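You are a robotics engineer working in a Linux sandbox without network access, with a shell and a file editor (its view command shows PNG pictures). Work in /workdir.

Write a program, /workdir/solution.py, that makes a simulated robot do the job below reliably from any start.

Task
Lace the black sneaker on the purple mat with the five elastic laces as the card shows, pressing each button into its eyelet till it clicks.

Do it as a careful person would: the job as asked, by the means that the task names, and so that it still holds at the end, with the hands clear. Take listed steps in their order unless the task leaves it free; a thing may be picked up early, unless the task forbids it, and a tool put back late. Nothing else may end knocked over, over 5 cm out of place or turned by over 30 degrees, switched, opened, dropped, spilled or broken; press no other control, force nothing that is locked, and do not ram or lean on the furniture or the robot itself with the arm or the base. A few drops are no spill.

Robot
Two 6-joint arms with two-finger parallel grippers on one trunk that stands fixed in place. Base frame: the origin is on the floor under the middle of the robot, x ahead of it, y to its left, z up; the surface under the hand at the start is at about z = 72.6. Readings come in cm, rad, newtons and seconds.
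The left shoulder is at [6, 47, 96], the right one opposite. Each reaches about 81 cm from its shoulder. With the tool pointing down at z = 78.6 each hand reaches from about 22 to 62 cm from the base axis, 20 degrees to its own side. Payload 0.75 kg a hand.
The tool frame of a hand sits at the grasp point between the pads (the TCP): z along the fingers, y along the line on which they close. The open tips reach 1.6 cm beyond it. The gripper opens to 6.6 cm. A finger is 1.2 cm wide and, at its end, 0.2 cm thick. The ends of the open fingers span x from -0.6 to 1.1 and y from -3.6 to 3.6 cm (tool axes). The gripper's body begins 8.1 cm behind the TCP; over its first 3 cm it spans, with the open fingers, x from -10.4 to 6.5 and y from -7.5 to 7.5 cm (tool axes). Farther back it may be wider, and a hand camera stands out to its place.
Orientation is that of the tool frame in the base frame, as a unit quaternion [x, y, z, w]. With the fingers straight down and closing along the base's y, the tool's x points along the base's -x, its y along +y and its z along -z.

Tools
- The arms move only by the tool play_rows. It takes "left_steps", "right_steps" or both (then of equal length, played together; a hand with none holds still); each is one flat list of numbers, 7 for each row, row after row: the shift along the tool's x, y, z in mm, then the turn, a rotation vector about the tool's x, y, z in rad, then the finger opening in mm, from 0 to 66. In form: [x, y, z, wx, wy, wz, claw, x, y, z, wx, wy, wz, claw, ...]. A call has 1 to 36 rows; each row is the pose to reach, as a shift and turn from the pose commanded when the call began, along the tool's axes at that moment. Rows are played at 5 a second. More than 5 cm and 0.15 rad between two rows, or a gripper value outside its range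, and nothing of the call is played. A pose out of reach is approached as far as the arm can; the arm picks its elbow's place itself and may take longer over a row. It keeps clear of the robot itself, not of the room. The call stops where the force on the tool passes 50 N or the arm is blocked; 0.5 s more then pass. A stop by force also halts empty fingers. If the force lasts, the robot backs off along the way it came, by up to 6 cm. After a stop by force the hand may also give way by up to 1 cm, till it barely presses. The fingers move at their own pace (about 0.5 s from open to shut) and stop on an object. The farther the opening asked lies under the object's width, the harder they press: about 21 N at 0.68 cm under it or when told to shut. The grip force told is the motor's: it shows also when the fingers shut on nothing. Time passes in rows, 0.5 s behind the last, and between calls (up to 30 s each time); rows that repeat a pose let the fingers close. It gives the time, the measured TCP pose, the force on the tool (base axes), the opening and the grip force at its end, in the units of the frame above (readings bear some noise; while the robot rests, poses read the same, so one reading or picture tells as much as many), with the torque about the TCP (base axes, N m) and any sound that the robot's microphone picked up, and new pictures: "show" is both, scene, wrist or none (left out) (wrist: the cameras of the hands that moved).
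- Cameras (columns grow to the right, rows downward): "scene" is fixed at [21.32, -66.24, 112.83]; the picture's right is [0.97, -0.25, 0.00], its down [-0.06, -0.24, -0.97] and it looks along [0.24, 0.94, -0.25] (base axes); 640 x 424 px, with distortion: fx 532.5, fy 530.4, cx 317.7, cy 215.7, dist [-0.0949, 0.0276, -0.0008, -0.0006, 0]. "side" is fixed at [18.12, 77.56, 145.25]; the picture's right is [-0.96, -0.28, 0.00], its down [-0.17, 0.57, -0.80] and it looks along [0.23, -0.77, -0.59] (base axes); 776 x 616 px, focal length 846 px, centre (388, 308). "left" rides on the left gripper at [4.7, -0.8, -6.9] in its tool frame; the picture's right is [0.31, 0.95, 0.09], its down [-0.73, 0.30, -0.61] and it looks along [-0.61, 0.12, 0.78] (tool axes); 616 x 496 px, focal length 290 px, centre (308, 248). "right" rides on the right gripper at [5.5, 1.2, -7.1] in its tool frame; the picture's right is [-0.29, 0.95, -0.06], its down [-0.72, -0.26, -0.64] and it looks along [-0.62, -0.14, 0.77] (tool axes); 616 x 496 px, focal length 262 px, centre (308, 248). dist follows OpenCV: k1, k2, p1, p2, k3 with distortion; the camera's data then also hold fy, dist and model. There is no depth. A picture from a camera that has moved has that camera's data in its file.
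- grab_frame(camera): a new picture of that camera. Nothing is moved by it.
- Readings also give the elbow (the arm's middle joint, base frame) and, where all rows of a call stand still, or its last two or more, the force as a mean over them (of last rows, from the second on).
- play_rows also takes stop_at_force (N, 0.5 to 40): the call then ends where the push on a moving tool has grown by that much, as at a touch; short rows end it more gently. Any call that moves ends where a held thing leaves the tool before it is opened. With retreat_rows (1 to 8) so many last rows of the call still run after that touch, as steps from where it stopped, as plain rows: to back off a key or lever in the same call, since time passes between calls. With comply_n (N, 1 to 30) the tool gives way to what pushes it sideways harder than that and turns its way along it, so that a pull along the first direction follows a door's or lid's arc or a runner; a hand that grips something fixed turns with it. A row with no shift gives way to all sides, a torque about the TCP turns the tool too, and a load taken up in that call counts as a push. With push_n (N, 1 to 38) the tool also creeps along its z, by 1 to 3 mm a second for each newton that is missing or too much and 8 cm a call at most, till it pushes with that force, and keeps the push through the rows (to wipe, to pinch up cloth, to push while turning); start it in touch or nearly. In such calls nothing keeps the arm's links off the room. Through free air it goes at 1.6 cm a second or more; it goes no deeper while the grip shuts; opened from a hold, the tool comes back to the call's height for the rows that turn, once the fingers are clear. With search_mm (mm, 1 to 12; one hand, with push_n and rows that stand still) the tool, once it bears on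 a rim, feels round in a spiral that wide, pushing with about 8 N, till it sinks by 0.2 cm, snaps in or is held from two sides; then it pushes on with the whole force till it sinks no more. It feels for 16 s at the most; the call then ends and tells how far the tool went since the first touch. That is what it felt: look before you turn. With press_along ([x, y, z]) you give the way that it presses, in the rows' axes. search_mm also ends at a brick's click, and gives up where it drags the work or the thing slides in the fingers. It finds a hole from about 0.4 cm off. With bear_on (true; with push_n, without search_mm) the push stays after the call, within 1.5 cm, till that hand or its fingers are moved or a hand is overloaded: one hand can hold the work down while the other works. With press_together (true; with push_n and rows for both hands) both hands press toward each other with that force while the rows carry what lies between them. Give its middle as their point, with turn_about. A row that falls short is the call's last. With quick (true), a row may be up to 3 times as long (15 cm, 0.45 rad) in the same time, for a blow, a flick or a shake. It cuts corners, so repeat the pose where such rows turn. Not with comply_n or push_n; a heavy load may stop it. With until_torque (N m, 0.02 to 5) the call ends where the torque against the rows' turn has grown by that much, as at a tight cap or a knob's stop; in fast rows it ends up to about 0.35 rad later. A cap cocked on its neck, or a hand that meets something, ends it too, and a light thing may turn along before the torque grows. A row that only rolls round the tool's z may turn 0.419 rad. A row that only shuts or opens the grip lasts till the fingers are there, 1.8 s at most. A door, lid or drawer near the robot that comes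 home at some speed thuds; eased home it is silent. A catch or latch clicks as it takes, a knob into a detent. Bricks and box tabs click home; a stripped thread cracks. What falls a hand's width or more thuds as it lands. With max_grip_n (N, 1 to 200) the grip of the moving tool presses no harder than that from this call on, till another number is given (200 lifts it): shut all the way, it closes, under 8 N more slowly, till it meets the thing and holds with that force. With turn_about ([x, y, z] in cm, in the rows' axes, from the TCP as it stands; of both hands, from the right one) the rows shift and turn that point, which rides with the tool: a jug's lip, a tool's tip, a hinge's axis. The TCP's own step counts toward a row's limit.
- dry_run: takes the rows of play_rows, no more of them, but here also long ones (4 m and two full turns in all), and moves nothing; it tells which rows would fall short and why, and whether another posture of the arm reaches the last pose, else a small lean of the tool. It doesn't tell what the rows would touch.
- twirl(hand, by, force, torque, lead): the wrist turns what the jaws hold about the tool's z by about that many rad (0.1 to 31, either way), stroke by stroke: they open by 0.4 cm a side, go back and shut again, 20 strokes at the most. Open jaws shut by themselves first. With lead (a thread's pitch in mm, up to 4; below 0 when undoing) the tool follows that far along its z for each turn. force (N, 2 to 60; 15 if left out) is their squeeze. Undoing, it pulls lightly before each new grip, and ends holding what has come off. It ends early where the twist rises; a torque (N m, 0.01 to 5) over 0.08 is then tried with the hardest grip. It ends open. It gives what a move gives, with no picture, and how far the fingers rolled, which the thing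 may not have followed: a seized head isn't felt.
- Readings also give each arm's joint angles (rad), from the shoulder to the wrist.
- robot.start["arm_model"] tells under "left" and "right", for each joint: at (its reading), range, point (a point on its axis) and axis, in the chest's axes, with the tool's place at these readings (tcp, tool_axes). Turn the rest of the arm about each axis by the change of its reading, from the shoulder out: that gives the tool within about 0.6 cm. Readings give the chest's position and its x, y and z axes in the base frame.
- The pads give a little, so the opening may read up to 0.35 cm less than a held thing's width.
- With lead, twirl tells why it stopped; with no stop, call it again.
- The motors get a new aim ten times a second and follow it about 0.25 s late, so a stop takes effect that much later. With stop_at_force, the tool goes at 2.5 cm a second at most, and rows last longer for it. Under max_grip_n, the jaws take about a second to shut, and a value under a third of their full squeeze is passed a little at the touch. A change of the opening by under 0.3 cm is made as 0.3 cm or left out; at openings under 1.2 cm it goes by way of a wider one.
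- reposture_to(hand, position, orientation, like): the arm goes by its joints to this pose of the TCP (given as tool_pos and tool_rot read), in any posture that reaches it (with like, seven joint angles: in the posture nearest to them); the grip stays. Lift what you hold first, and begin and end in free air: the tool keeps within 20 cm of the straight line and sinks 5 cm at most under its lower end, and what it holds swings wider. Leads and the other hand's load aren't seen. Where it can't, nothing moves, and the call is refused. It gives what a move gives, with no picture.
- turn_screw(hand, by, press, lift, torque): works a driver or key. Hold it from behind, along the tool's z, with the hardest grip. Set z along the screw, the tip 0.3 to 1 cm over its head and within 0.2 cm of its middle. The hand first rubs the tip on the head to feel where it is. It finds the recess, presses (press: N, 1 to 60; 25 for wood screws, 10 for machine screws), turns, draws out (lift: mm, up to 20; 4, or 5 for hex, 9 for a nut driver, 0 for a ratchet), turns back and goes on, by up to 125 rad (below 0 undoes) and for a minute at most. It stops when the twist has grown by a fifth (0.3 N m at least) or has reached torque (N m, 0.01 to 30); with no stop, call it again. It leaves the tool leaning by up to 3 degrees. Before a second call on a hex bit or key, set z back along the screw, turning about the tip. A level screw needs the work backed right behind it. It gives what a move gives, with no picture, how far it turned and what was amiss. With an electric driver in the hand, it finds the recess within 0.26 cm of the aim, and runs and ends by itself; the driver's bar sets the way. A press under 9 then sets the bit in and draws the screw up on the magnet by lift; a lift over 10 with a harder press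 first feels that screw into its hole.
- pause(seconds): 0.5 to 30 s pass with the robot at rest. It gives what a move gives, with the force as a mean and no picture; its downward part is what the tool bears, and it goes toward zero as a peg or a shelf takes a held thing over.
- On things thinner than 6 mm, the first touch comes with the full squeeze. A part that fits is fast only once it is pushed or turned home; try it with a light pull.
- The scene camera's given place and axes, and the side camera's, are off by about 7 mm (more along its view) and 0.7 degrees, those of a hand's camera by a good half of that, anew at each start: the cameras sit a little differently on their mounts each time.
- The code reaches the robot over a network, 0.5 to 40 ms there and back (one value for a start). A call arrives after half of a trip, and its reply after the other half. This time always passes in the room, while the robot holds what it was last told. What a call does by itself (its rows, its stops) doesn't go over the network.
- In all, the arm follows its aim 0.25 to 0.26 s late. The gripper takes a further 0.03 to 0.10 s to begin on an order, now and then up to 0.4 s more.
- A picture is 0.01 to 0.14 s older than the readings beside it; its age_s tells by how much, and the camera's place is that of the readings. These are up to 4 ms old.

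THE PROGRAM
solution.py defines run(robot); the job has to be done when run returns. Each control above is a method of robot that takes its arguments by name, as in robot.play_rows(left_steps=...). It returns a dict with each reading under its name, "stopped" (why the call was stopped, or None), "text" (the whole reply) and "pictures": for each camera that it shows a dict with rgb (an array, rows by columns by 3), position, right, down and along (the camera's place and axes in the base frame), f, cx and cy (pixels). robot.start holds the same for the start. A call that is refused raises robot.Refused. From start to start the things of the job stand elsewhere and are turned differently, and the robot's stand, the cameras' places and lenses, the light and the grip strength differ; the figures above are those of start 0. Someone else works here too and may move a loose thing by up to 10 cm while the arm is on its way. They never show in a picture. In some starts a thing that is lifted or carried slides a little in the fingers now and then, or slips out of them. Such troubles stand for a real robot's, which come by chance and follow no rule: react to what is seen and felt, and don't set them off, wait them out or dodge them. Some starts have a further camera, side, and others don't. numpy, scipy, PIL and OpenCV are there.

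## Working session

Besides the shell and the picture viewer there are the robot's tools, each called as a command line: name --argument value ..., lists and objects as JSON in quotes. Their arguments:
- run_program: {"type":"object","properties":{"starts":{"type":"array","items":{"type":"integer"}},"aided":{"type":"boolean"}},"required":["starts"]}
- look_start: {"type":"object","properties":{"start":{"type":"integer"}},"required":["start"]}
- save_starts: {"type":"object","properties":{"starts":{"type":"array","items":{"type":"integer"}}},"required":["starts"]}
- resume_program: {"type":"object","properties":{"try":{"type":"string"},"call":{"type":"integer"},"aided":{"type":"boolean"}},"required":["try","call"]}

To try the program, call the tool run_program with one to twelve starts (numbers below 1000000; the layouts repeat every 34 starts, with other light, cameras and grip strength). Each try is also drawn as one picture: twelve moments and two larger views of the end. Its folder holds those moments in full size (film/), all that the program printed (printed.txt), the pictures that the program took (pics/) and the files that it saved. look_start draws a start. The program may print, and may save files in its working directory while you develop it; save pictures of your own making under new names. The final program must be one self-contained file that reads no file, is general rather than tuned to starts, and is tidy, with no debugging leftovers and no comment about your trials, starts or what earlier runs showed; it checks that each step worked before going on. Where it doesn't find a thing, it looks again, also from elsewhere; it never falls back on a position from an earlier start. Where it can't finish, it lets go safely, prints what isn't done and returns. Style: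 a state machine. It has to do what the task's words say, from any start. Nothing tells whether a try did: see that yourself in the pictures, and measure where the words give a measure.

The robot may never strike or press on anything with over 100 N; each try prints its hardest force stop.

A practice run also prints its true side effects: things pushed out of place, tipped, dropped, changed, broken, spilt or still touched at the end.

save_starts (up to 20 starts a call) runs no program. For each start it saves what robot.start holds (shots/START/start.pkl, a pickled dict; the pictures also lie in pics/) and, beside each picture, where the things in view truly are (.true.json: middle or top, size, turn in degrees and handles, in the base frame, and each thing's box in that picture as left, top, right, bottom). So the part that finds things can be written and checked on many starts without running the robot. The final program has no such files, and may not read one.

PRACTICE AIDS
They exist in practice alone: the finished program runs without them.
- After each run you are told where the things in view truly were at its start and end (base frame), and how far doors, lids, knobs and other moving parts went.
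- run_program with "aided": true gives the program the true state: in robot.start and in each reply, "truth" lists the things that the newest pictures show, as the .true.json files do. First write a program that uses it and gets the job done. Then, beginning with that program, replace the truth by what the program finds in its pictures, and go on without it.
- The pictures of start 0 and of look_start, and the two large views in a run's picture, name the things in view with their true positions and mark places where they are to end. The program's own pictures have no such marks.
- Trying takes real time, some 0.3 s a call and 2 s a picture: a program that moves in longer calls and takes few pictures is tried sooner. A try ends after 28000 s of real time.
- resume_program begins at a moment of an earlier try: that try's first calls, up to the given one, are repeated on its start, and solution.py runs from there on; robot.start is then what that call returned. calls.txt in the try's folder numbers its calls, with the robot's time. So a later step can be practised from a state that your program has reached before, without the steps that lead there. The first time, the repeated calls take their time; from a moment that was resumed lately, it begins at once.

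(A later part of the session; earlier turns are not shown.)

```bash
cd /workdir && sed -n 1,520p solution.py
```

```text
"""Lace the sneaker with the five elastic laces, as the card shows.

For each lace the left hand draws one button off the block and the right hand takes the other as it hangs. Each hand
then steers its button into its eyelet by its own camera and pushes till it clicks. As the arms' readings disagree,
each hand keeps its own pose of the shoe.
"""
import copy
import itertools

import cv2
import numpy as np
from scipy.ndimage import map_coordinates
from scipy.spatial.transform import Rotation

UP = np.array([0.0, 0.0, 1.0])


# ---------------------------------------------------------------- geometry (cm, rad)

def unit(v):
    v = np.asarray(v, float)
    return v / np.linalg.norm(v, axis=-1, keepdims=True)


def spin(vector):
    return Rotation.from_rotvec(vector).as_matrix()


def spin_of(matrix):
    return Rotation.from_matrix(matrix).as_rotvec()


def about_z(angle):
    c, s = np.cos(angle), np.sin(angle)
    return np.array([[c, -s, 0], [s, c, 0], [0, 0, 1.0]])


def about_y(angle):
    c, s = np.cos(angle), np.sin(angle)
    return np.array([[c, 0, s], [0, 1.0, 0], [-s, 0, c]])


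def frame(axes=None, origin=(0, 0, 0)):
    pose = np.eye(4)
    if axes is not None:
        pose[:3, :3] = axes
    pose[:3, 3] = origin
    return pose


def axes_along(z, x_near=None):
    """Axes whose z is given and whose x lies as near as it can to x_near."""
    z = unit(z)
    x = np.eye(3)[np.argmin(abs(z))] if x_near is None else np.asarray(x_near, float)
    x = unit(x - z * (x @ z))
    return np.column_stack([x, np.cross(z, x), z])


def inverse(pose):
    return frame(pose[:3, :3].T, -pose[:3, :3].T @ pose[:3, 3])


def carry(pose, points):
    return np.asarray(points, float) @ pose[:3, :3].T + pose[:3, 3]


def carry_all(poses, points):
    return points @ poses[:, :3, :3].transpose(0, 2, 1) + poses[:, None, :3, 3]


def shifted(pose, shift):
    return frame(pose[:3, :3], pose[:3, 3] + shift)


def between(a, b, part):
    turn = spin(part * spin_of(a[:3, :3].T @ b[:3, :3]))
    return frame(a[:3, :3] @ turn, a[:3, 3] + part * (b[:3, 3] - a[:3, 3]))


def offset(a, b):
    """Shift and turn that lead from pose a to pose b, in the outer axes."""
    return np.r_[b[:3, 3] - a[:3, 3], spin_of(b[:3, :3] @ a[:3, :3].T)]


def angle_between(a, b):
    return np.arccos(np.clip(unit(a) @ unit(b), -1, 1))


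def heading(azimuth, tilt):
    """A direction that leans by tilt from straight down, toward azimuth."""
    return np.array([np.sin(tilt) * np.cos(azimuth), np.sin(tilt) * np.sin(azimuth), -np.cos(tilt)])


# ---------------------------------------------------------------- the arms

UPPER_ARM, ELBOW_BEND, FOREARM, HAND = 30.585, 0.1960, 30.0, 19.97
DECK_EDGE = np.array([19.0, 0.0, 82.0])
JOINT_LOW = np.array([-3.0, -1.78, 0.10, -2.98, -1.78, -2.98])
JOINT_HIGH = np.array([3.0, 1.20, 3.05, 2.98, 2.14, 2.98])
STIFFNESS = np.array([260, 245, 300, 100, 110, 60]) * 100.0
LAG_DOUBT = np.array([1, 8, 4, 2.5, 2, 2, 1.5, 5, 3, 2.5, 3.5, 1]) / 1000

# In the tool frame: where the fingertips hold a thing, their leading corner, and balls (x, y, z, radius) that cover the hand.
NIP, CORNER = np.array([0.33, 0.0, 1.24]), np.array([0.8, 0.0, 1.48])
BALLS = np.array([[0.4, 0, 0.7, 1.2], [0.2, 0, -1.5, 2.0], [0, 0, -10, 3.5], [0, 0, -14, 3.5], [0, 0, -19, 4.0],
                  [-8.6, 0, -11.7, 3.1], [-5, 0, -12, 2.5], [5.6, 0, -8.2, 2.0],
                  *[[x, side * y, z, radius] for side in (-1, 1) for x, y, z, radius in (
                      (0, 1.3, -4, 2.0), (0, 2.6, -6.8, 2.4), (1.2, 3.5, -9.3, 2.6), (-1.2, 3.5, -9.3, 2.6),
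                      (1.4, 5.8, -9.5, 1.9), (-1.4, 5.8, -9.5, 1.9))]])


class Chain:
    """Kinematics of one arm. Its six joints are counted so that both arms turn the same way."""

    def __init__(self, shoulder, mirrored):
        self.shoulder = np.array(shoulder, float)
        self.signs = np.array([-1, 1, 1, -1, 1, -1]) if mirrored else np.ones(6)

    def from_reading(self, angles):
        return np.delete(np.array(angles, float), 2) * self.signs

    def to_reading(self, q):
        return [float(a) for a in np.insert(q * self.signs, 2, 0.0)]

    def forward(self, q):
        waist = about_z(q[0])
        fore = waist @ about_y(q[1] + q[2])
        wrist = self.shoulder + UPPER_ARM * (waist @ about_y(q[1] + ELBOW_BEND))[:, 2] + FOREARM * fore[:, 2]
        axes = fore @ about_z(q[3]) @ about_y(q[4]) @ about_z(q[5])
        return frame(axes, wrist + HAND * axes[:, 2])

    def jacobian(self, q):
        here = self.forward(q)
        return np.column_stack([offset(here, self.forward(q + 1e-5 * e)) / 1e-5 for e in np.eye(6)])

    def place_wrist(self, wrist):
        """The first three joints for a place of the wrist; None beyond reach."""
        w = wrist - self.shoulder
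        cosine = (w @ w - UPPER_ARM ** 2 - FOREARM ** 2) / (2 * UPPER_ARM * FOREARM)
        if abs(cosine) > 1:
            return None
        fold = np.arccos(cosine)
        lean = np.arctan2(np.hypot(w[0], w[1]), w[2]) - np.arctan2(FOREARM * np.sin(fold), UPPER_ARM + FOREARM * cosine)
        return np.array([np.arctan2(w[1], w[0]), lean - ELBOW_BEND, fold + ELBOW_BEND])

    def postures(self, pose):
        """The joint angles within their ranges that give this pose."""
        arm = self.place_wrist(pose[:3, 3] - HAND * pose[:3, 2])
        if arm is None:
            return []
        m = (about_z(arm[0]) @ about_y(arm[1] + arm[2])).T @ pose[:3, :3]
        found = []
        for s in (1, -1):
            q = np.r_[arm, np.arctan2(s * m[1, 2], s * m[0, 2]), s * np.arccos(np.clip(m[2, 2], -1, 1)),
                      np.arctan2(s * m[2, 1], -s * m[2, 0])]
            if np.all(q > JOINT_LOW) and np.all(q < JOINT_HIGH):
                found.append(q)
        return found

    def follow(self, q, pose, point=(0, 0, 0), stiff=0.3):
        """Joints near q that put a point of the tool where it is in pose, and its axes about so."""
        grip = frame(None, point)
        weight = np.array([1, 1, 1, 6, 6, 6.0])
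        start = q
        for _ in range(8):
            here = self.forward(q)
            jac = self.jacobian(q)
            jac[:3] += np.cross(jac[3:].T, here[:3, :3] @ np.asarray(point, float)).T
            a = np.vstack([weight[:, None] * jac, stiff * np.eye(6)])
            b = np.r_[weight * offset(here @ grip, pose @ grip), stiff * (start - q)]
            step = np.linalg.lstsq(a, b, rcond=None)[0]
            q = np.clip(q + step * min(1.0, 0.3 / max(abs(step).max(), 1e-9)), JOINT_LOW, JOINT_HIGH)
            if abs(step).max() < 2e-4:
                break
        return q


class Hand:
    """What is known of one arm: its readings, its last command, its camera and its load."""

    def __init__(self, name, start):
        self.name, self.side = name, 1 if name == 'left' else -1
        shoulder = np.array(start['chest position']) + start['arm_model'][name]['point'][1]
        self.chain = Chain(shoulder, name == 'left')
        self.read(start)
        self.command, self.way = self.pose, np.zeros(6)
        self.opening = min(6.6, self.gap)
        self.lag_fix, self.lag_doubt = np.zeros(12), np.diag(LAG_DOUBT ** 2)
        self.camera_fix = np.eye(4)
        self.view = None
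        self.held, self.sightings = None, []
        self.shoe = None

    def read(self, reply):
        name = self.name
        if name + '_tool_pos' in reply:
            self.pose = frame(Rotation.from_quat(reply[name + '_tool_rot']).as_matrix(), reply[name + '_tool_pos'])
            self.q = self.chain.from_reading(reply[name + '_joint angles'])
            self.gap = reply[name + '_finger_gap']
            self.force = np.array(reply[name + '_contact_force'])

    def holds(self):
        return self.opening == 0 and 0.5 < self.gap < 1.5

    def lag(self, q, way):
        """How far each joint rests behind its command; way is from -1 (it falls) to 1 (it rises)."""
        load = np.sin(q[1] + ELBOW_BEND) + 0.6 * np.sin(q[1] + q[2])
        middle = np.array([0, -0.005 - 0.03 * max(load - 1, -0.15), 0.001, 0, 0, 0])
        half = np.array([0.0025, 0.004 + 0.012 * load, 0.008, 0.0035, 0.0045, 0.002])
        return middle + self.lag_fix[:6] + way * (half + self.lag_fix[6:])

    def commands(self, path):
        """The joint commands that make the arm go along path in spite of its friction."""
        steps = np.diff([self.q, *path], axis=0)
        ways = np.clip(steps / 0.002, -1, 1)
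        return [q + self.lag(q, way) for q, way in zip(path, ways)], ways[-1]

    def jacobian_at(self, point):
        jac = self.chain.jacobian(self.q)
        jac[:3] += np.cross(jac[3:].T, self.pose[:3, :3] @ np.asarray(point, float)).T
        return jac

    def step(self, shift, point, turn=(0, 0, 0)):
        """The joint step for a small shift of a point of the tool, mostly by the joints that stick least."""
        weight = np.array([1, 1, 1, 3, 3, 3.0])
        a = np.vstack([weight[:, None] * self.jacobian_at(point), np.diag([2, 3, 3, 1, 1, 1.0])])
        return np.linalg.lstsq(a, np.r_[weight * np.r_[shift, turn], np.zeros(6)], rcond=None)[0]

    def wrist_step(self, shift, point, free):
        """The step of the wrist alone that gives a point of the tool this shift, and any shift along free."""
        ways = np.column_stack([self.jacobian_at(point)[:3, 3:5], 10 * unit(free)])
        roll, pitch, _ = np.linalg.lstsq(ways, shift, rcond=0.1)[0]
        return np.array([0, 0, 0, roll, pitch, -roll * np.cos(self.q[4])])

    def flex(self, force, point):
        """How far the commands must lie beyond the joints for a point of the tool to press with this force."""
        return self.jacobian_at(point)[:3].T @ force / STIFFNESS

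    def learn_lag(self, before, goal, way):
        """After a free move, fit the lag to what the joints did (a Kalman filter)."""
        change = min(1.0, 0.02 + 1.2 * np.linalg.norm((goal - before)[1:3]) + 0.3 * np.linalg.norm((goal - before)[3:]))
        self.lag_doubt += change * (0.5 * np.diag(LAG_DOUBT ** 2) - 0.5 * self.lag_doubt)
        jac = self.chain.jacobian(self.q)
        moved = abs(self.q - before) > 0.0025
        driven = moved | (abs(way) == 1)
        effect = jac @ np.hstack([np.diag(driven * 1.0), np.diag(way * driven)])
        noise = np.diag([0.035 ** 2] * 3 + [0.004 ** 2] * 3) + (jac * np.where(driven, 0, 0.0015 ** 2)) @ jac.T
        gain = self.lag_doubt @ effect.T @ np.linalg.inv(effect @ self.lag_doubt @ effect.T + noise)
        self.lag_fix += gain @ jac @ np.clip(goal - self.q, -0.02, 0.02)
        self.lag_doubt -= gain @ effect @ self.lag_doubt


class Setback(Exception):
    """A step did not end as planned."""


class Rig:
    """Both arms, moved along paths of joint angles."""

    def __init__(self, robot):
        self.robot = robot
        self.left, self.right = Hand('left', robot.start), Hand('right', robot.start)
        self.hands = (self.left, self.right)
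        self.clicked = False
        self.take(robot.start)

    def other(self, hand):
        return self.right if hand is self.left else self.left

    def take(self, reply):
        self.clicked |= any(word in str(reply.get('heard')) for word in ('snap', 'click'))
        for hand in self.hands:
            hand.read(reply)
            picture = (reply.get('pictures') or {}).get(hand.name)
            if picture is not None:
                hand.view = View(picture, hand)
        return reply

    def play(self, poses, look):
        """One call: commanded poses, row by row, for each hand in poses."""
        steps, before = {}, {hand: hand.q for hand in poses}
        for hand, rows in poses.items():
            rows = [inverse(hand.command) @ pose for pose in rows]
            rows = [(*10 * pose[:3, 3], *spin_of(pose[:3, :3]), 10 * hand.opening) for pose in rows]
            steps[hand.name + '_steps'] = np.ravel(rows).tolist()
        reply = self.take(self.robot.play_rows(**steps, show='wrist' if look else 'none'))
        if reply['stopped']:
            for hand in self.hands:
                hand.command = hand.pose
            raise Setback(reply['stopped'])
        for hand, rows in poses.items():
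            short = f'{hand.name} hand out of reach' in reply['text']
            hand.command = hand.chain.forward(hand.q + hand.lag(hand.q, np.sign(hand.q - before[hand]))) if short else rows[-1]
        for hand, rows in poses.items():
            if np.linalg.norm(offset(hand.command, rows[-1]) * [1, 1, 1, 10, 10, 10]) > 3:
                raise Setback(f'the {hand.name} hand does not get to its place')

    def reposture(self, hand, q):
        """Go to a posture from any other, also with the wrist bent the wrong way."""
        pose = hand.chain.forward(q)
        self.take(self.robot.reposture_to(hand=hand.name, position=pose[:3, 3].tolist(), like=hand.chain.to_reading(q),
                                          orientation=Rotation.from_matrix(pose[:3, :3]).as_quat().tolist()))
        hand.command = pose

    def send(self, commands, rest=1, look=False):
        """Play equally long lists of joint commands, cut into rows and calls that are short enough."""
        rows = {hand: [hand.command, *map(hand.chain.forward, commands[hand])] for hand in commands}
        fine = {hand: [] for hand in rows}
        for k in range(len(next(iter(commands.values())))):
            gaps = np.array([offset(r[k], r[k + 1]) for r in rows.values()])
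            parts = 1 + int(np.max(np.linalg.norm(gaps.reshape(-1, 2, 3), axis=2) / [4.5, 0.14]))
            for hand, r in rows.items():
                fine[hand] += [between(r[k], r[k + 1], (i + 1) / parts) for i in range(parts)]
        for r in fine.values():
            r += [r[-1]] * rest
        count = len(next(iter(fine.values())))
        for first in range(0, count, 36):
            self.play({hand: r[first:first + 36] for hand, r in fine.items()}, look and first + 36 >= count)

    def move(self, paths, free=True, **options):
        """Take the hands along their paths, which are equally long. free: they touch nothing."""
        before, commands = {hand: hand.q for hand in paths}, {}
        for hand, path in paths.items():
            commands[hand], hand.way = hand.commands(path)
        self.send(commands, **options)
        for hand, path in paths.items():
            if free:
                hand.learn_lag(before[hand], path[-1], hand.way)

    def go(self, hand, *poses, pace=2.0, **options):
        """Go along straight lines through poses, pace cm a row."""
        q, here, path = hand.q, hand.pose, []
        for pose in poses:
            gap = offset(here, pose)
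            count = 1 + int(max(np.linalg.norm(gap[:3]) / pace, np.linalg.norm(gap[3:]) / 0.1))
            for k in range(count):
                q = hand.chain.follow(q, between(here, pose, (k + 1) / count), NIP)
                path.append(q)
            here = pose
        self.move({hand: path}, **options)

    def swing(self, hand, goal, **options):
        """Go to a posture by the joints, with the fingertips on a straight line."""
        self.move({hand: swing_path(hand.chain, hand.q, goal)}, **options)

    def swing_both(self, goals, **options):
        """Both hands go to their postures, the right one turning sooner where they would come close.

        The distance between their fingertips changes evenly.
        """
        count = max(rows_for(hand.chain, hand.q, goals[hand]) for hand in self.hands)
        part = np.linspace(0, 1, count + 1)[1:, None]
        (a0, a1), (b0, b1) = [(nip_of(hand.chain, hand.q), nip_of(hand.chain, goals[hand])) for hand in self.hands]
        middle = ((1 - part) * (a0 + b0) + part * (a1 + b1)) / 2
        span = (1 - part) * np.linalg.norm(a0 - b0) + part * np.linalg.norm(a1 - b1)
        half = span / 2 * unit((1 - part) * unit(a0 - b0) + part * unit(a1 - b1))
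        left, right = self.hands
        path = swing_path(left.chain, left.q, goals[left], middle + half)
        choices = [{left: path, right: swing_path(right.chain, right.q, goals[right], middle - half, haste)}
                   for haste in (0, 1, 2)]
        self.move(max(choices, key=lambda paths: min(room_along(paths), 2.0)), **options)

    def nudge(self, hand, goal, point=NIP, **options):
        """A short exact move that puts a point of the tool where it is at the tool pose goal."""
        shift = carry(goal, point) - carry(hand.pose, point)
        step = hand.step(shift, point, offset(hand.pose, goal)[3:])
        count = 1 + int(np.linalg.norm(shift) / 0.6)
        self.move({hand: [hand.q + step * (k + 1) / count for k in range(count)]}, **options)

    def bear(self, hand, point, shift, force, aside=(0, 0, 0), sway=0.0):
        """Urge a point of the tool on, so that it presses with this force once it has made that shift, and look.

        Meanwhile the wrist takes the point aside, and sways it across the fingers.
        """
        turn = hand.wrist_step(aside, point, shift)
        hand.way = np.clip((hand.step(0.25 * unit(shift), point) + 2 * turn) / 0.002, -1, 1)
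        command = hand.q + hand.step(shift, point) + turn + hand.lag(hand.q, hand.way) + hand.flex(force, point)
        across = hand.wrist_step(sway * hand.pose[:3, 1], point, shift)
        self.send({hand: [command + part * across for part in ((0, 0, 1, 1, -1, -1, 0.5, 0) if sway else (0,))]}, look=True)

    def grip(self, hand, opening, look=False, lean=0.0, rest=4):
        """Set the fingers, with the joints so little strained that they stay; lean keeps a part of their last strain."""
        hand.opening = opening
        self.move({hand: [hand.q + 0.002 * lean * np.sign(hand.way)]}, rest=rest, look=look, free=False)


def nip_of(chain, q):
    return carry(chain.forward(q), NIP)


def rows_for(chain, start, goal):
    return 1 + int(max(np.linalg.norm(nip_of(chain, goal) - nip_of(chain, start)) / 2.5, abs(goal - start)[3:].sum() / 0.16))


def swing_path(chain, start, goal, track=None, haste=0.0):
    """Joints that turn the wrist from start to goal, early or late by haste, while the fingertips go straight or along track."""
    if track is None:
        track = np.linspace(nip_of(chain, start), nip_of(chain, goal), rows_for(chain, start, goal) + 1)[1:]
    ease = np.array([1, 1, 1, 0.3, 0.3, 0])
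    path = []
    for part, place in zip(np.linspace(0, 1, len(track) + 1)[1:], track):
        q = start + (part + haste * part * (1 - part)) * (goal - start)
        for _ in range(4):
            jac = chain.jacobian(q)[:3] * ease
            q = q + ease * (jac.T @ np.linalg.solve(jac @ jac.T + 2 * np.eye(3), place - nip_of(chain, q)))
            q = np.clip(q, JOINT_LOW, JOINT_HIGH)
        path.append(q)
    return path


def room_between(a, b, balls=BALLS):
    """The free space between two hands at these tool poses."""
    apart = np.linalg.norm(carry(a, balls[:, :3])[:, None] - carry(b, balls[:, :3]), axis=-1)
    return (apart - balls[:, 3] - balls[:, 3, None]).min()


def room_along(paths):
    """The least free space between the bodies of two hands on their paths."""
    poses = [map(hand.chain.forward, path) for hand, path in paths.items()]
    return min(room_between(a, b, BALLS[2:]) for a, b in zip(*poses))
# ---------------------------------------------------------------- shapes

def turned(profile, count=24):
    """Points of a body that is round about z, from (radius, height) pairs."""
    a = np.linspace(0, 2 * np.pi, count, endpoint=False)
    return np.array([[r * np.cos(t), r * np.sin(t), z] for r, z in profile for t in a])


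def finger_corners(gap, side, length):
    """The wedge at a finger's end, in the tool frame."""
    return np.array([[x, side * (gap / 2 + y), TIP_Z - back] for back in (0, length)
                     for x in (-0.08 - 0.36 * back, 0.91 + 0.20 * back) for y in (0.097 * back, 0.16 + 0.44 * back)])


TIP_X, TIP_Z = 0.415, 1.48

# A button's frame sits in the middle of its head; z points along the stud.
HEAD_RADIUS, HEAD_HALF, STUD_LENGTH = 0.55, 0.6, 0.62
STUD_END = np.array([0, 0, HEAD_HALF + STUD_LENGTH])
STUD = turned([(0.21, 0.6), (0.21, 1.17), (0.11, 1.3)], 16)
HEAD = turned([(0.36, -0.60), (0.49, -0.545), (0.55, -0.41), (0.55, 0.6)], 32)
TOP = turned([(0.475, -0.553)], 32)

# Middles and outward axes of the eyelets' faces: the left row from the toe up, then the right row.
# The shoe's frame has x toward the heel and z up.
EYELETS = np.array([[-5.447, 2.115, 1.998], [-3.605, 2.312, 2.538], [-1.673, 2.427, 3.146], [0.160, 2.479, 3.701],
                    [2.157, 2.587, 4.135], [-5.411, -1.896, 1.979], [-3.475, -2.086, 2.544], [-1.692, -2.200, 3.077],
                    [0.133, -2.250, 3.585], [2.127, -2.314, 4.024]])
EYELET_AXES = unit([[-0.180, 0.136, 0.974], [-0.176, 0.192, 0.965], [-0.153, 0.296, 0.943], [-0.128, 0.445, 0.886],
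                    [-0.110, 0.553, 0.826], [-0.157, -0.175, 0.972], [-0.147, -0.258, 0.955], [-0.118, -0.376, 0.919],
                    [-0.086, -0.553, 0.828], [-0.104, -0.645, 0.757]])
HOLE = turned([(0.265, HEAD_HALF)])

# The block's frame lies in the middle of its buttons' heads, with x along its row of slots and z up.
SLOTS = 3.5 * np.arange(-2, 3)
SPAN = {'white': 4.2, 'orange': 5.1, 'blue': 5.43}

# Mixes of red, green and blue in which a button is brighter than whatever lies around it.
TINTS = {'blue': [-1.0, 0.7, 0.3], 'orange': [1.0, -0.2, -0.8], 'redder than wood': [1.0, -1.2, -0.2]}
ON_WOOD = {'blue': 'blue', 'orange': 'redder than wood', 'white': 'white'}
IN_AIR = {'blue': ['blue', 'any'], 'orange': ['orange', 'any'], 'white': ['any']}


# ---------------------------------------------------------------- pictures

def behind(eye, points, middle, radius):
    """Which points a ball hides from the eye."""
    along = unit(points - eye) @ (middle - eye)
    hit = np.sum((middle - eye) ** 2) - along ** 2 < radius ** 2
    return hit & (along > 0) & (along < np.linalg.norm(points - eye, axis=-1))


class View:
    """A hand camera's picture, placed by the arm's readings."""

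    def __init__(self, picture, hand):
        self.rgb = picture['rgb']
        self.f, self.centre = picture['f'], np.array([picture['cx'], picture['cy']])
        self.gap = hand.gap
        axes = Rotation.from_matrix(np.column_stack([picture['right'], picture['down'], picture['along']])).as_matrix()
        self.mount = inverse(hand.pose) @ frame(axes, picture['position'])
        self.layers, self.screens = {}, []
        self.place(hand.pose, hand.camera_fix)

    def place(self, tool, camera_fix):
        self.tool, self.camera_fix = tool, camera_fix
        self.pose = tool @ camera_fix @ self.mount
        self.eye = self.pose[:3, 3]
        return self

    def in_hand(self, camera_fix=None):
        """The same picture, placed in the tool's frame."""
        return copy.copy(self).place(np.eye(4), self.camera_fix if camera_fix is None else camera_fix)

    def bare(self):
        """The same picture without its screens."""
        view = copy.copy(self)
        view.screens = []
        return view

    def layer(self, name):
        if name not in self.layers:
            rgb = self.rgb.astype(np.float32)
            if name in TINTS:
                image = rgb @ np.float32(TINTS[name])
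            elif name in (0, 1, 2):
                image = rgb[..., name]
            else:
                image = rgb.min(axis=2) if name == 'white' else -rgb.max(axis=2) if name == 'dark' else -rgb.mean(axis=2)
            self.layers[name] = cv2.GaussianBlur(image, (0, 0), 0.7)
        return self.layers[name]

    def depth(self, points):
        return (np.asarray(points) - self.eye) @ self.pose[:3, 2]

    def project(self, points):
        p = (np.asarray(points) - self.eye) @ self.pose[:3, :3]
        return p[..., :2] / np.maximum(p[..., 2:], 0.5) * self.f + self.centre

    def sample(self, name, uv, outside=None):
```

```bash
cd /workdir && cat src/60_job.py | sed -n 1,420p
```

```text
# ---------------------------------------------------------------- the job

# The card's pattern as (colour, left eyelet, right eyelet), from the heel down, so that the free eyelets stay in sight.
LACING = [('blue', 4, 8), ('blue', 3, 9), ('orange', 2, 6), ('orange', 1, 7), ('white', 0, 5)]

MEETING = np.array([39.0, 0.0, 113.0])  # where a button is handed over
LEANS = (0.38, 0.5, 0.62)               # how a stud may lean in the fingers, so that the camera sees it
FORCES = range(2, 43, 4)                # the steps of a push (N)
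MOST_FORCE = 38                         # the reading at which a push ends
SKID = 0.5                              # the most slant of a push under which the shoe stays put
WIDE = 6.6
MOST_SETBACKS = 20


class Job:
    """The state machine. Each state is a method that returns the next one."""

    def __init__(self, robot):
        self.rig = Rig(robot)
        self.left, self.right = self.rig.hands
        self.block, self.colours, self.taken = None, None, []   # its pose, the colour in each slot, the emptied slots
        self.laced = {}                                         # the colour in each eyelet that has clicked
        self.colour, self.eyelet = None, {}                     # the lace in work, and each hand's eyelet for it
        self.hand, self.seat, self.rim = None, None, 0.0        # the pressing hand, its button's goal, the rim's felt depth
        self.rise, self.top = None, None                        # of a button that has been let go half way in
        self.helper = None                                      # the hand that holds the shoe down
        self.mismatch = {}                                      # how far from its due place a hand has found a hanging button
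        self.catches = self.regrips = self.setbacks = 0

    def run(self):
        state = self.calibrate
        while state and self.setbacks < MOST_SETBACKS + 3:
            note('STATE', state.__name__)
            try:
                state = state()
            except (Setback, self.rig.robot.Refused) as setback:
                print(f'{state.__name__}: {setback}')
                note('SETBACK', setback)
                self.setbacks += 1
                state = self.recover if self.setbacks < MOST_SETBACKS else self.give_up
        for colour, a, b in LACING:
            if a not in self.laced or b not in self.laced:
                print(f'Not done: the {colour} lace from left eyelet {a + 1} to right eyelet {b - 4}, counted from the toe.')

    # -- states

    def calibrate(self):
        """Find how each camera sits on its hand, from the open fingers in front of light ground."""
        rig, left, right = self.rig, self.left, self.right
        views = {hand: [hand.view] for hand in rig.hands}
        rig.swing_both({left: lookout(left, [40, 20, 99]), right: lookout(right, [41, 16, 98])}, look=True)
        for hand in rig.hands:
            for place in ([36, 30, 98], [38, 48, 92], [42, 34, 88], None):
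                views[hand].append(hand.view)
                hand.camera_fix, support = find_camera_fix(views[hand])
                note('camera', hand.name, carry(inverse(hand.camera_fix), NIP) - NIP, support)
                if support > 0.8 or place is None:
                    break
                rig.swing(hand, stance(hand, place, 0.5, 0.1), look=True)
        return self.survey

    def survey(self):
        """Find the shoe from above."""
        hand = self.right
        self.park(self.left)
        for place in ([41, 16, 98], [38, 6, 100], [38, 26, 100], [47, 12, 100]):
            self.rig.swing(hand, lookout(hand, place), look=True)
            fit = find_shoe(hand.view, frame(None, [place[0] + 2, 10 - place[1], 78]), self.laced, 14, 0.7)
            note('shoe', fit.pose[:3, 3], fit.seen, fit.lead)
            if len(fit.seen) >= 6 and fit.lead > 0.8:
                self.left.shoe = hand.shoe = level(fit.pose)
                self.park(hand)
                return self.choose
        raise Setback('the shoe is not in sight')

    def choose(self):
        for colour, a, b in LACING:
            if a not in self.laced or b not in self.laced:
                self.colour, self.eyelet, self.regrips = colour, {self.left: a, self.right: b}, 0
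                return self.locate_block if self.block is None else self.pick
        return self.inspect

    def locate_block(self):
        """Find the block from above, and which lace lies in which of its slots."""
        hand = self.left
        for place in ([40, 20, 99], [40, 10, 99], [40, 32, 99], [48, 20, 99]):
            self.rig.swing(hand, lookout(hand, place), look=True)
            middle = np.array([place[0] + 3, place[1] - 10, hand.shoe[2, 3] - 3.3])
            pose, colours = search_block(hand.view, middle, 22, self.slots(), np.arange(-1.5, 1.55, 0.1))
            colours = self.colours or colours
            fit = fit_block(hand.view, pose, colours, self.taken)
            note('block', colours, fit.pose[:3, 3], fit.support)
            if len(fit.seen) >= 6 and sorted(colours) == sorted(colour for colour, _, _ in LACING):
                self.block, self.colours = level(fit.pose), colours
                return self.pick
        raise Setback('the laces are not in sight')

    def pick(self):
        """The left hand takes the lace by its left button and draws it off the block."""
        rig, hand = self.rig, self.left
        slot = next((k for k, c in enumerate(self.colours) if c == self.colour and k not in self.taken), None)
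        if slot is None:
            return self.give_up
        button, grip = self.plan_pick(slot)

        def tool(height):
            return self.block @ lifted(button, height) @ inverse(grip)

        hand.opening = WIDE
        heads = [stand(k, colour, end)[:3, 3] for k, colour in enumerate(self.colours) for end in (1, -1)]
        shift = vantage({hand: tool(4)}, carry(self.block, heads))
        rig.swing(hand, posture_near(hand, shifted(tool(4), shift)), look=True)
        self.find_block()
        if miss(hand, shifted(tool(4), shift)) > 3.5:
            return self.pick
        hand.opening = 2.6
        rig.swing(hand, posture_near(hand, tool(3), 0.05), look=True)
        self.track_block(slot, 0.5)
        floor = 0.0
        for height in (1.3, 0.4, 0, 0, 0):
            before = self.block
            rig.nudge(hand, tool(height + floor), look=True)
            self.track_block(slot, 0.25)
            dragged = height == 0 and np.linalg.norm((self.block - before) @ button[:, 3]) > 0.15
            floor = 0.18 if dragged else floor
            note('pick', height, carry(inverse(tool(0)) @ hand.pose, NIP) - NIP, floor)
            if miss(hand, tool(floor)) < 0.17:
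                break
        if miss(hand, tool(floor)) > 0.4:
            raise Setback('the fingers do not get to the button')
        self.grasp(hand, self.block @ button)
        across, up = -2 * button[1, 3] * self.block[:3, 1], self.block[:3, 2]
        self.taken.append(slot)
        way = [a * across + b * up for a, b in ((0, 1.3), (0.3, 2.8), (0.8, 4.2), (0.8, 7))]
        rig.go(hand, *[shifted(hand.pose, shift) for shift in way], pace=1.0)
        return self.offer

    def offer(self):
        """The hand that has the lace holds it up, so that its free button hangs in the other hand's reach."""
        giver = self.holders(1)[0]
        place = carry(giver.pose, NIP)
        if place[2] < 95:
            self.rig.swing(giver, stance(giver, [min(place[0], 45), giver.side * place[1] + 3, 95], 1.0, 0.6))
        self.rig.swing(giver, stance(giver, MEETING + 0.92 * SPAN[self.colour] * UP, 1.1, 0.9, -UP))
        return self.catch

    def catch(self):
        """The free hand takes the hanging button from below; in doubt where it is, it first looks from afar."""
        rig, giver = self.rig, self.holders(1)[0]
        taker = rig.other(giver)
        grip = grip_frame(min(LEANS, key=lambda lean: self.lean_cost(taker, lean)))
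        below = carry(giver.pose, NIP) - 0.92 * SPAN[self.colour] * UP
        doubt = 5.5 if taker not in self.mismatch else min(1.5 + self.catches, 5.5)
        afar = [([-1.5, 2.5 * np.sin(2 * self.catches), 7.5], doubt)] * (doubt > 1.5)
        button = frame(axes_along(UP, [0.17, taker.side, 0]), below + self.mismatch.get(taker, 0))
        self.catches += 1

        def tool(away):
            return button @ inverse(shifted(grip, away))

        taker.opening = WIDE
        for away, reach in [*afar, ([1.0, 0, 4.8], 1.5)]:
            rig.swing(taker, posture_near(taker, tool(away), 0.1), look=True)
            button = self.sight_hanging(taker, button, reach)
        taker.opening = 2.4
        for distance in (2.0, 0.7, 0, 0, 0):
            rig.nudge(taker, tool(distance * np.array([0.3, 0, 0.95])), look=True)
            button = self.sight_hanging(taker, button, 0.6)
            if miss(taker, tool(0)) < 0.16:
                break
        self.grasp(taker, button)
        self.mismatch[taker], self.catches = button[:3, 3] - below, 0
        rig.swing_both({giver: stance(giver, [38, 1.3, 112], 1.1, 0.7), taker: stance(taker, [39, 1.7, 109.3], 2.0, 1.5)})
        rig.swing_both({hand: abreast(hand) for hand in rig.hands})
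        return self.carry

    def regrip(self):
        """A hand whose button sits badly lets it hang from the other hand, to take it anew."""
        rig, hand = self.rig, min(self.holders(2), key=lambda hand: well_held(hand.held))
        self.regrips += 1
        rig.swing_both({hand: abreast(hand) for hand in rig.hands})
        hand.held = None
        rig.grip(hand, 2.4)
        self.withdraw(hand)
        return self.offer

    def carry(self):
        """Both hands look at the shoe till each is sure of the eyelets, then bring the left button over its eyelet."""
        rig, left, right = self.rig, *self.holders(2)
        retreats = itertools.cycle([[-3, 0, 5], [4, 0, 8], [-2, 6, 8], [-2, -6, 8], [0, 0, 2], [0, 0, 12]])
        retreat, sure = np.zeros(3), set()
        for _ in range(9):
            tools = self.plan_hover()
            shift = vantage(tools, carry(left.shoe, EYELETS), max(-EYELETS[self.eyelet[left], 0], 0))
            goals = {hand: posture_near(hand, shifted(tool, shift + retreat), 0.1) for hand, tool in tools.items()}
            rig.swing_both(goals, look=True)
            for hand in rig.hands:
                self.track_held(hand)
            finders = [hand for hand in rig.hands if self.identify_shoe(hand)]
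            if len(finders) == 1 and shoe_gap(left.shoe, right.shoe) > 4:
                rig.other(finders[0]).shoe, sure = finders[0].shoe, set()
            sure.update(finders)
            if len(sure) == 2 and max(miss(hand, shifted(tool, shift)) for hand, tool in self.plan_hover().items()) < 3.5:
                break
            retreat = np.zeros(3) if len(sure) == 2 else next(retreats)
        else:
            raise Setback('the eyelets are not in sight')
        if self.wants_regrip():
            return self.regrip
        tools = {hand: inverse(hand.shoe) @ tool for hand, tool in self.plan_hover().items()}
        for part in (0.4, 0):
            goals = {hand: posture_near(hand, shifted(hand.shoe @ tool, part * shift), 0.05) for hand, tool in tools.items()}
            rig.swing_both(goals, look=True)
            self.follow_shoe(right)
            if not self.follow_shoe(left):
                raise Setback('the shoe is not where it was')
        note('carry', shift, left.q, right.q, room_between(left.pose, right.pose))
        self.hand = left
        return self.regrip if self.wants_regrip(0.08) else self.press

    def turn_in(self):
        """The hand with the second button turns it over its eyelet, a little short of it, lest the band pull the shoe."""
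        rig, hand = self.rig, self.holders(1)[0]
        self.hand = hand
        self.seat = seat_for(hand, hand.held, self.eyelet[hand], self.laced, self.helper and at_shoe(self.helper))[1]
        band = (EYELETS[self.eyelet[rig.other(hand)]] - EYELETS[self.eyelet[hand]]) * [1, 1, 0]
        over = shifted(lifted(self.seat, 2.6), (0.3 if self.helper else 0.9) * unit(band))
        for part in (0.5, 1):
            path = swing_path(hand.chain, hand.q, posture_near(hand, hand.shoe @ over @ inverse(hand.held), 0.05))
            rig.move({hand: path[:1 + int(part * len(path))]}, look=True)
            found = self.follow_shoe(hand) or self.identify_shoe(hand)
        if not found:
            raise Setback('the shoe is not where it was')
        return self.press

    def press(self):
        """Set the stud into the eyelet and push till it clicks; where it meets the rim, try beside."""
        rig, hand, planned = self.rig, self.hand, self.hand.held
        misses, lead, halfway = [], np.zeros(2), 0
        rig.clicked, self.rim = False, 0.0
        for attempt in range(9):
            aim = likeliest_hole(misses)
            self.hover(aim + lead, 0.4 if attempt else 0)
            if abs(lean_of(hand.held) - lean_of(planned)) > 0.17 or jut(hand.held) < min(0, jut(planned) - 0.2):
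                raise Setback('the button has shifted in the fingers')
            tip = self.push_home(aim, lead)
            deep = tip[2] > 0.3 and np.linalg.norm(tip[:2] - aim) < 0.27
            halfway += deep
            if not rig.clicked and not self.comes_free((1, 2.5) if deep and halfway > 1 else (1, 2.5, 4, 5)):
                self.push_home(self.stud_end()[:2], sure=True)
                if not rig.clicked:
                    return self.stamp
            if rig.clicked:
                note('CLICK', self.eyelet[hand], len(misses))
                return self.let_go
            if not deep:
                rim = np.clip(tip[2], -0.2, 0.2) * (abs(tip[2]) < 0.3)
                misses.append(tip[:2] - rim * self.slope(carry(hand.held, STUD_END)))
                lead = np.clip(lead + 0.5 * np.clip(aim - tip[:2], -0.25, 0.25), -0.25, 0.25)
                self.rim += rim / (len(misses) + 1)
        raise Setback('the stud does not find its eyelet')

    def stamp(self):
        """A button that sticks half way in its eyelet is pressed home with the two fingertips on its top."""
        rig, hand = self.rig, self.hand
        if self.rise is None:
            self.rise = np.clip(STUD_LENGTH - self.stud_end()[2], 0.25, 0.45)
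            self.release(hand)
        self.top = np.array([0, 0, -HEAD_HALF - self.rise])
        gap = self.at_seat(CORNER) - self.top
        for height, opening in ((1.1, hand.opening), (1.1, 0.35), (0.45, 0.35)):
            hand.opening = opening
            rig.nudge(hand, shifted(hand.pose, -self.axes() @ (gap + height * UP)), CORNER, rest=3, look=True)
            gap = self.sight_top(False)
            note('over', gap, self.top)
        gap, urge = self.close_in(CORNER, gap, self.sight_top, 0.5 * self.slope(CORNER)), np.zeros(2)
        for force in (2, 4, 8, 14, 20, 24, 28, 30, 32, 34, 36):
            urge = np.clip(-gap[:2] if force == 2 else 0.6 * urge - self.top[:2], -0.35, 0.35)
            axes = self.axes()
            push = force * self.way_of_push(axes[:, 2])
            rig.bear(hand, CORNER, axes @ np.r_[0.3 * urge, 0.1], push, axes[:, :2] @ (0.7 * urge), 0.25 * (force > 20))
            self.rise = np.clip(-HEAD_HALF - self.at_seat(CORNER)[2], 0.1, 0.55)
            if rig.clicked:
                note(f'stamp{force}', self.top + HEAD_HALF * UP, hand.force)
                note('CLICK', self.eyelet[hand], 'stamp')
                return self.let_go
            gap = self.sight_top()
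            note(f'stamp{force}', self.top + HEAD_HALF * UP, hand.force, gap)
            toppling = force > 4 and np.linalg.norm(self.top[:2]) > 0.42
            if toppling or np.linalg.norm(gap) > 0.45 or np.linalg.norm(hand.force) > MOST_FORCE:
                break
        self.release(hand)
        raise Setback('the button does not click')

    def let_go(self):
        """Leave the button that has clicked, unless the shoe has to be held by it."""
        hand, other = self.hand, self.rig.other(self.hand)
        self.laced[self.eyelet[hand]], self.rise = self.colour, None
        if hand.held is not None and self.wants_help(other):
            return self.steady
        self.leave(hand)
        if self.helper:
            self.leave(self.helper)
        return self.choose if other.held is None else self.turn_in

    def steady(self):
        """The hand holds the shoe down by the button that it has put in."""
        hand = self.helper = self.hand
        axis, hand.held = self.axes()[:, 2], None
        self.rig.bear(hand, NIP, 0.02 * axis, 8 * axis)
        note('steady', hand.force)
        return self.turn_in

    def inspect(self):
        """Look whether all buttons sit in the shoe."""
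        hand, seen = self.right, set()
        middle = carry(hand.shoe, EYELETS.mean(axis=0))
        for shift in ([-3, 0, 10], [-3, -6, 8], [-3, 6, 8], [0, -3, 9]):
            hand.opening = WIDE
            self.rig.swing(hand, posture_near(hand, pointing(middle + shift, 0, 0.1, [-1, 0, 0])), look=True)
            shoe = find_shoe(hand.view, hand.shoe, self.laced, 4, 0.2).pose
            for k, colour in self.laced.items():
                button, sight = fit_standing(hand.view, colour, shoe @ seat(k))
                if sight > 0.6 and np.linalg.norm(offset(button, shoe @ seat(k))[:3]) < 0.2:
                    seen.add(k)
            note('inspect', seen)
            if seen >= set(self.laced):
                break
        print(f'All ten buttons have clicked; {len(seen)} of them are seen in their eyelets.')
        return self.finish

    def finish(self):
        for hand in self.rig.hands:
            self.park(hand)

    def recover(self):
        """Get clear, and go on from what the hands hold."""
        rig = self.rig
        if self.rise is not None:
            return self.let_go if rig.clicked else self.stamp
        if self.helper and not (rig.other(self.helper).holds() and self.eyelet[rig.other(self.helper)] not in self.laced):
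            self.leave(self.helper)
        for hand in rig.hands:
            if hand is not self.helper and (hand.held is None or not hand.holds() or self.eyelet[hand] in self.laced):
                hand.held = None
                rig.grip(hand, max(hand.opening, 2.0))
                self.withdraw(hand)
        holders = [hand for hand in rig.hands if hand.held is not None]
        seated = [k for k in self.eyelet.values() if k in self.laced]
        for hand in holders:
            rig.go(hand, shifted(hand.pose, UP))
        if self.left.shoe is None:
            return self.survey
        if len(holders) == 2:
            return self.carry
        if holders:
            return self.turn_in if seated else self.offer
        if len(self.laced) == 2 * len(self.taken):
            self.block = None
            return self.choose
        return self.give_up

    def give_up(self):
        """Lay down a lace that is still free, beside the shoe, and let go."""
        rig = self.rig
        fast = self.rise is not None or set(self.eyelet.values()) & set(self.laced)
        for hand in sorted(rig.hands, key=Hand.holds):
            if hand.holds() and not fast and not rig.other(hand).holds():
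                for ahead, height in ((0, 12), (0, 1), (-4, -3.5)):
                    place = carry(level(hand.shoe), [ahead, 7.5 * hand.side, height])
                    rig.swing(hand, stance(hand, place * [1, hand.side, 1], 1.3, 0.6))
            hand.held = None
            rig.grip(hand, max(hand.opening, 2.0))
            self.withdraw(hand)

    # -- moves

    def park(self, hand):
        hand.opening, rest = WIDE, stance(hand, [35, 24, 100], 0.8, 0.4)
        if hand.q[4] < 0.1:
            self.rig.reposture(hand, rest)
        self.rig.swing(hand, rest)

    def withdraw(self, hand):
        back = hand.pose @ frame(None, [0, 0, -5])
        self.rig.go(hand, back, shifted(back, max(0, 90 - back[2, 3]) * UP))
        self.park(hand)

    def holders(self, count):
        """The hands that have a button, which must be so many."""
        hands = [hand for hand in self.rig.hands if hand.held is not None and hand.holds()]
        if len(hands) != count:
            raise Setback('a button has left the fingers')
        return hands

    def grasp(self, hand, button):
        """Shut the fingers on the button at this pose."""
        self.rig.grip(hand, 0.0, look=True)
        if not hand.holds():
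            raise Setback('the fingers have missed the button')
        hand.held, hand.sightings = squared(inverse(hand.pose) @ button), []
        note('grasped', hand.name, hand.gap, hand.held[:3, 3], np.degrees(spin_of(hand.held[:3, :3])))
        self.track_held(hand)
        hand.sightings = []

    def release(self, hand):
        """Ease off the push without any pull at the button, and open."""
        self.rig.grip(hand, hand.opening, lean=0.7, rest=1)
        hand.held = None
        if hand.opening == 0:
            self.rig.grip(hand, 2.0, lean=0.5)

    def leave(self, hand):
        """Let go of a button in the shoe and get clear."""
        self.helper = None if hand is self.helper else self.helper
        self.release(hand)
        clear = shifted(hand.pose, -2.5 * (hand.shoe @ seat(self.eyelet[hand]))[:3, 2])
        self.rig.go(hand, clear, clear @ frame(None, [0, 0, -6]), pace=1.2)
        self.park(hand)
```

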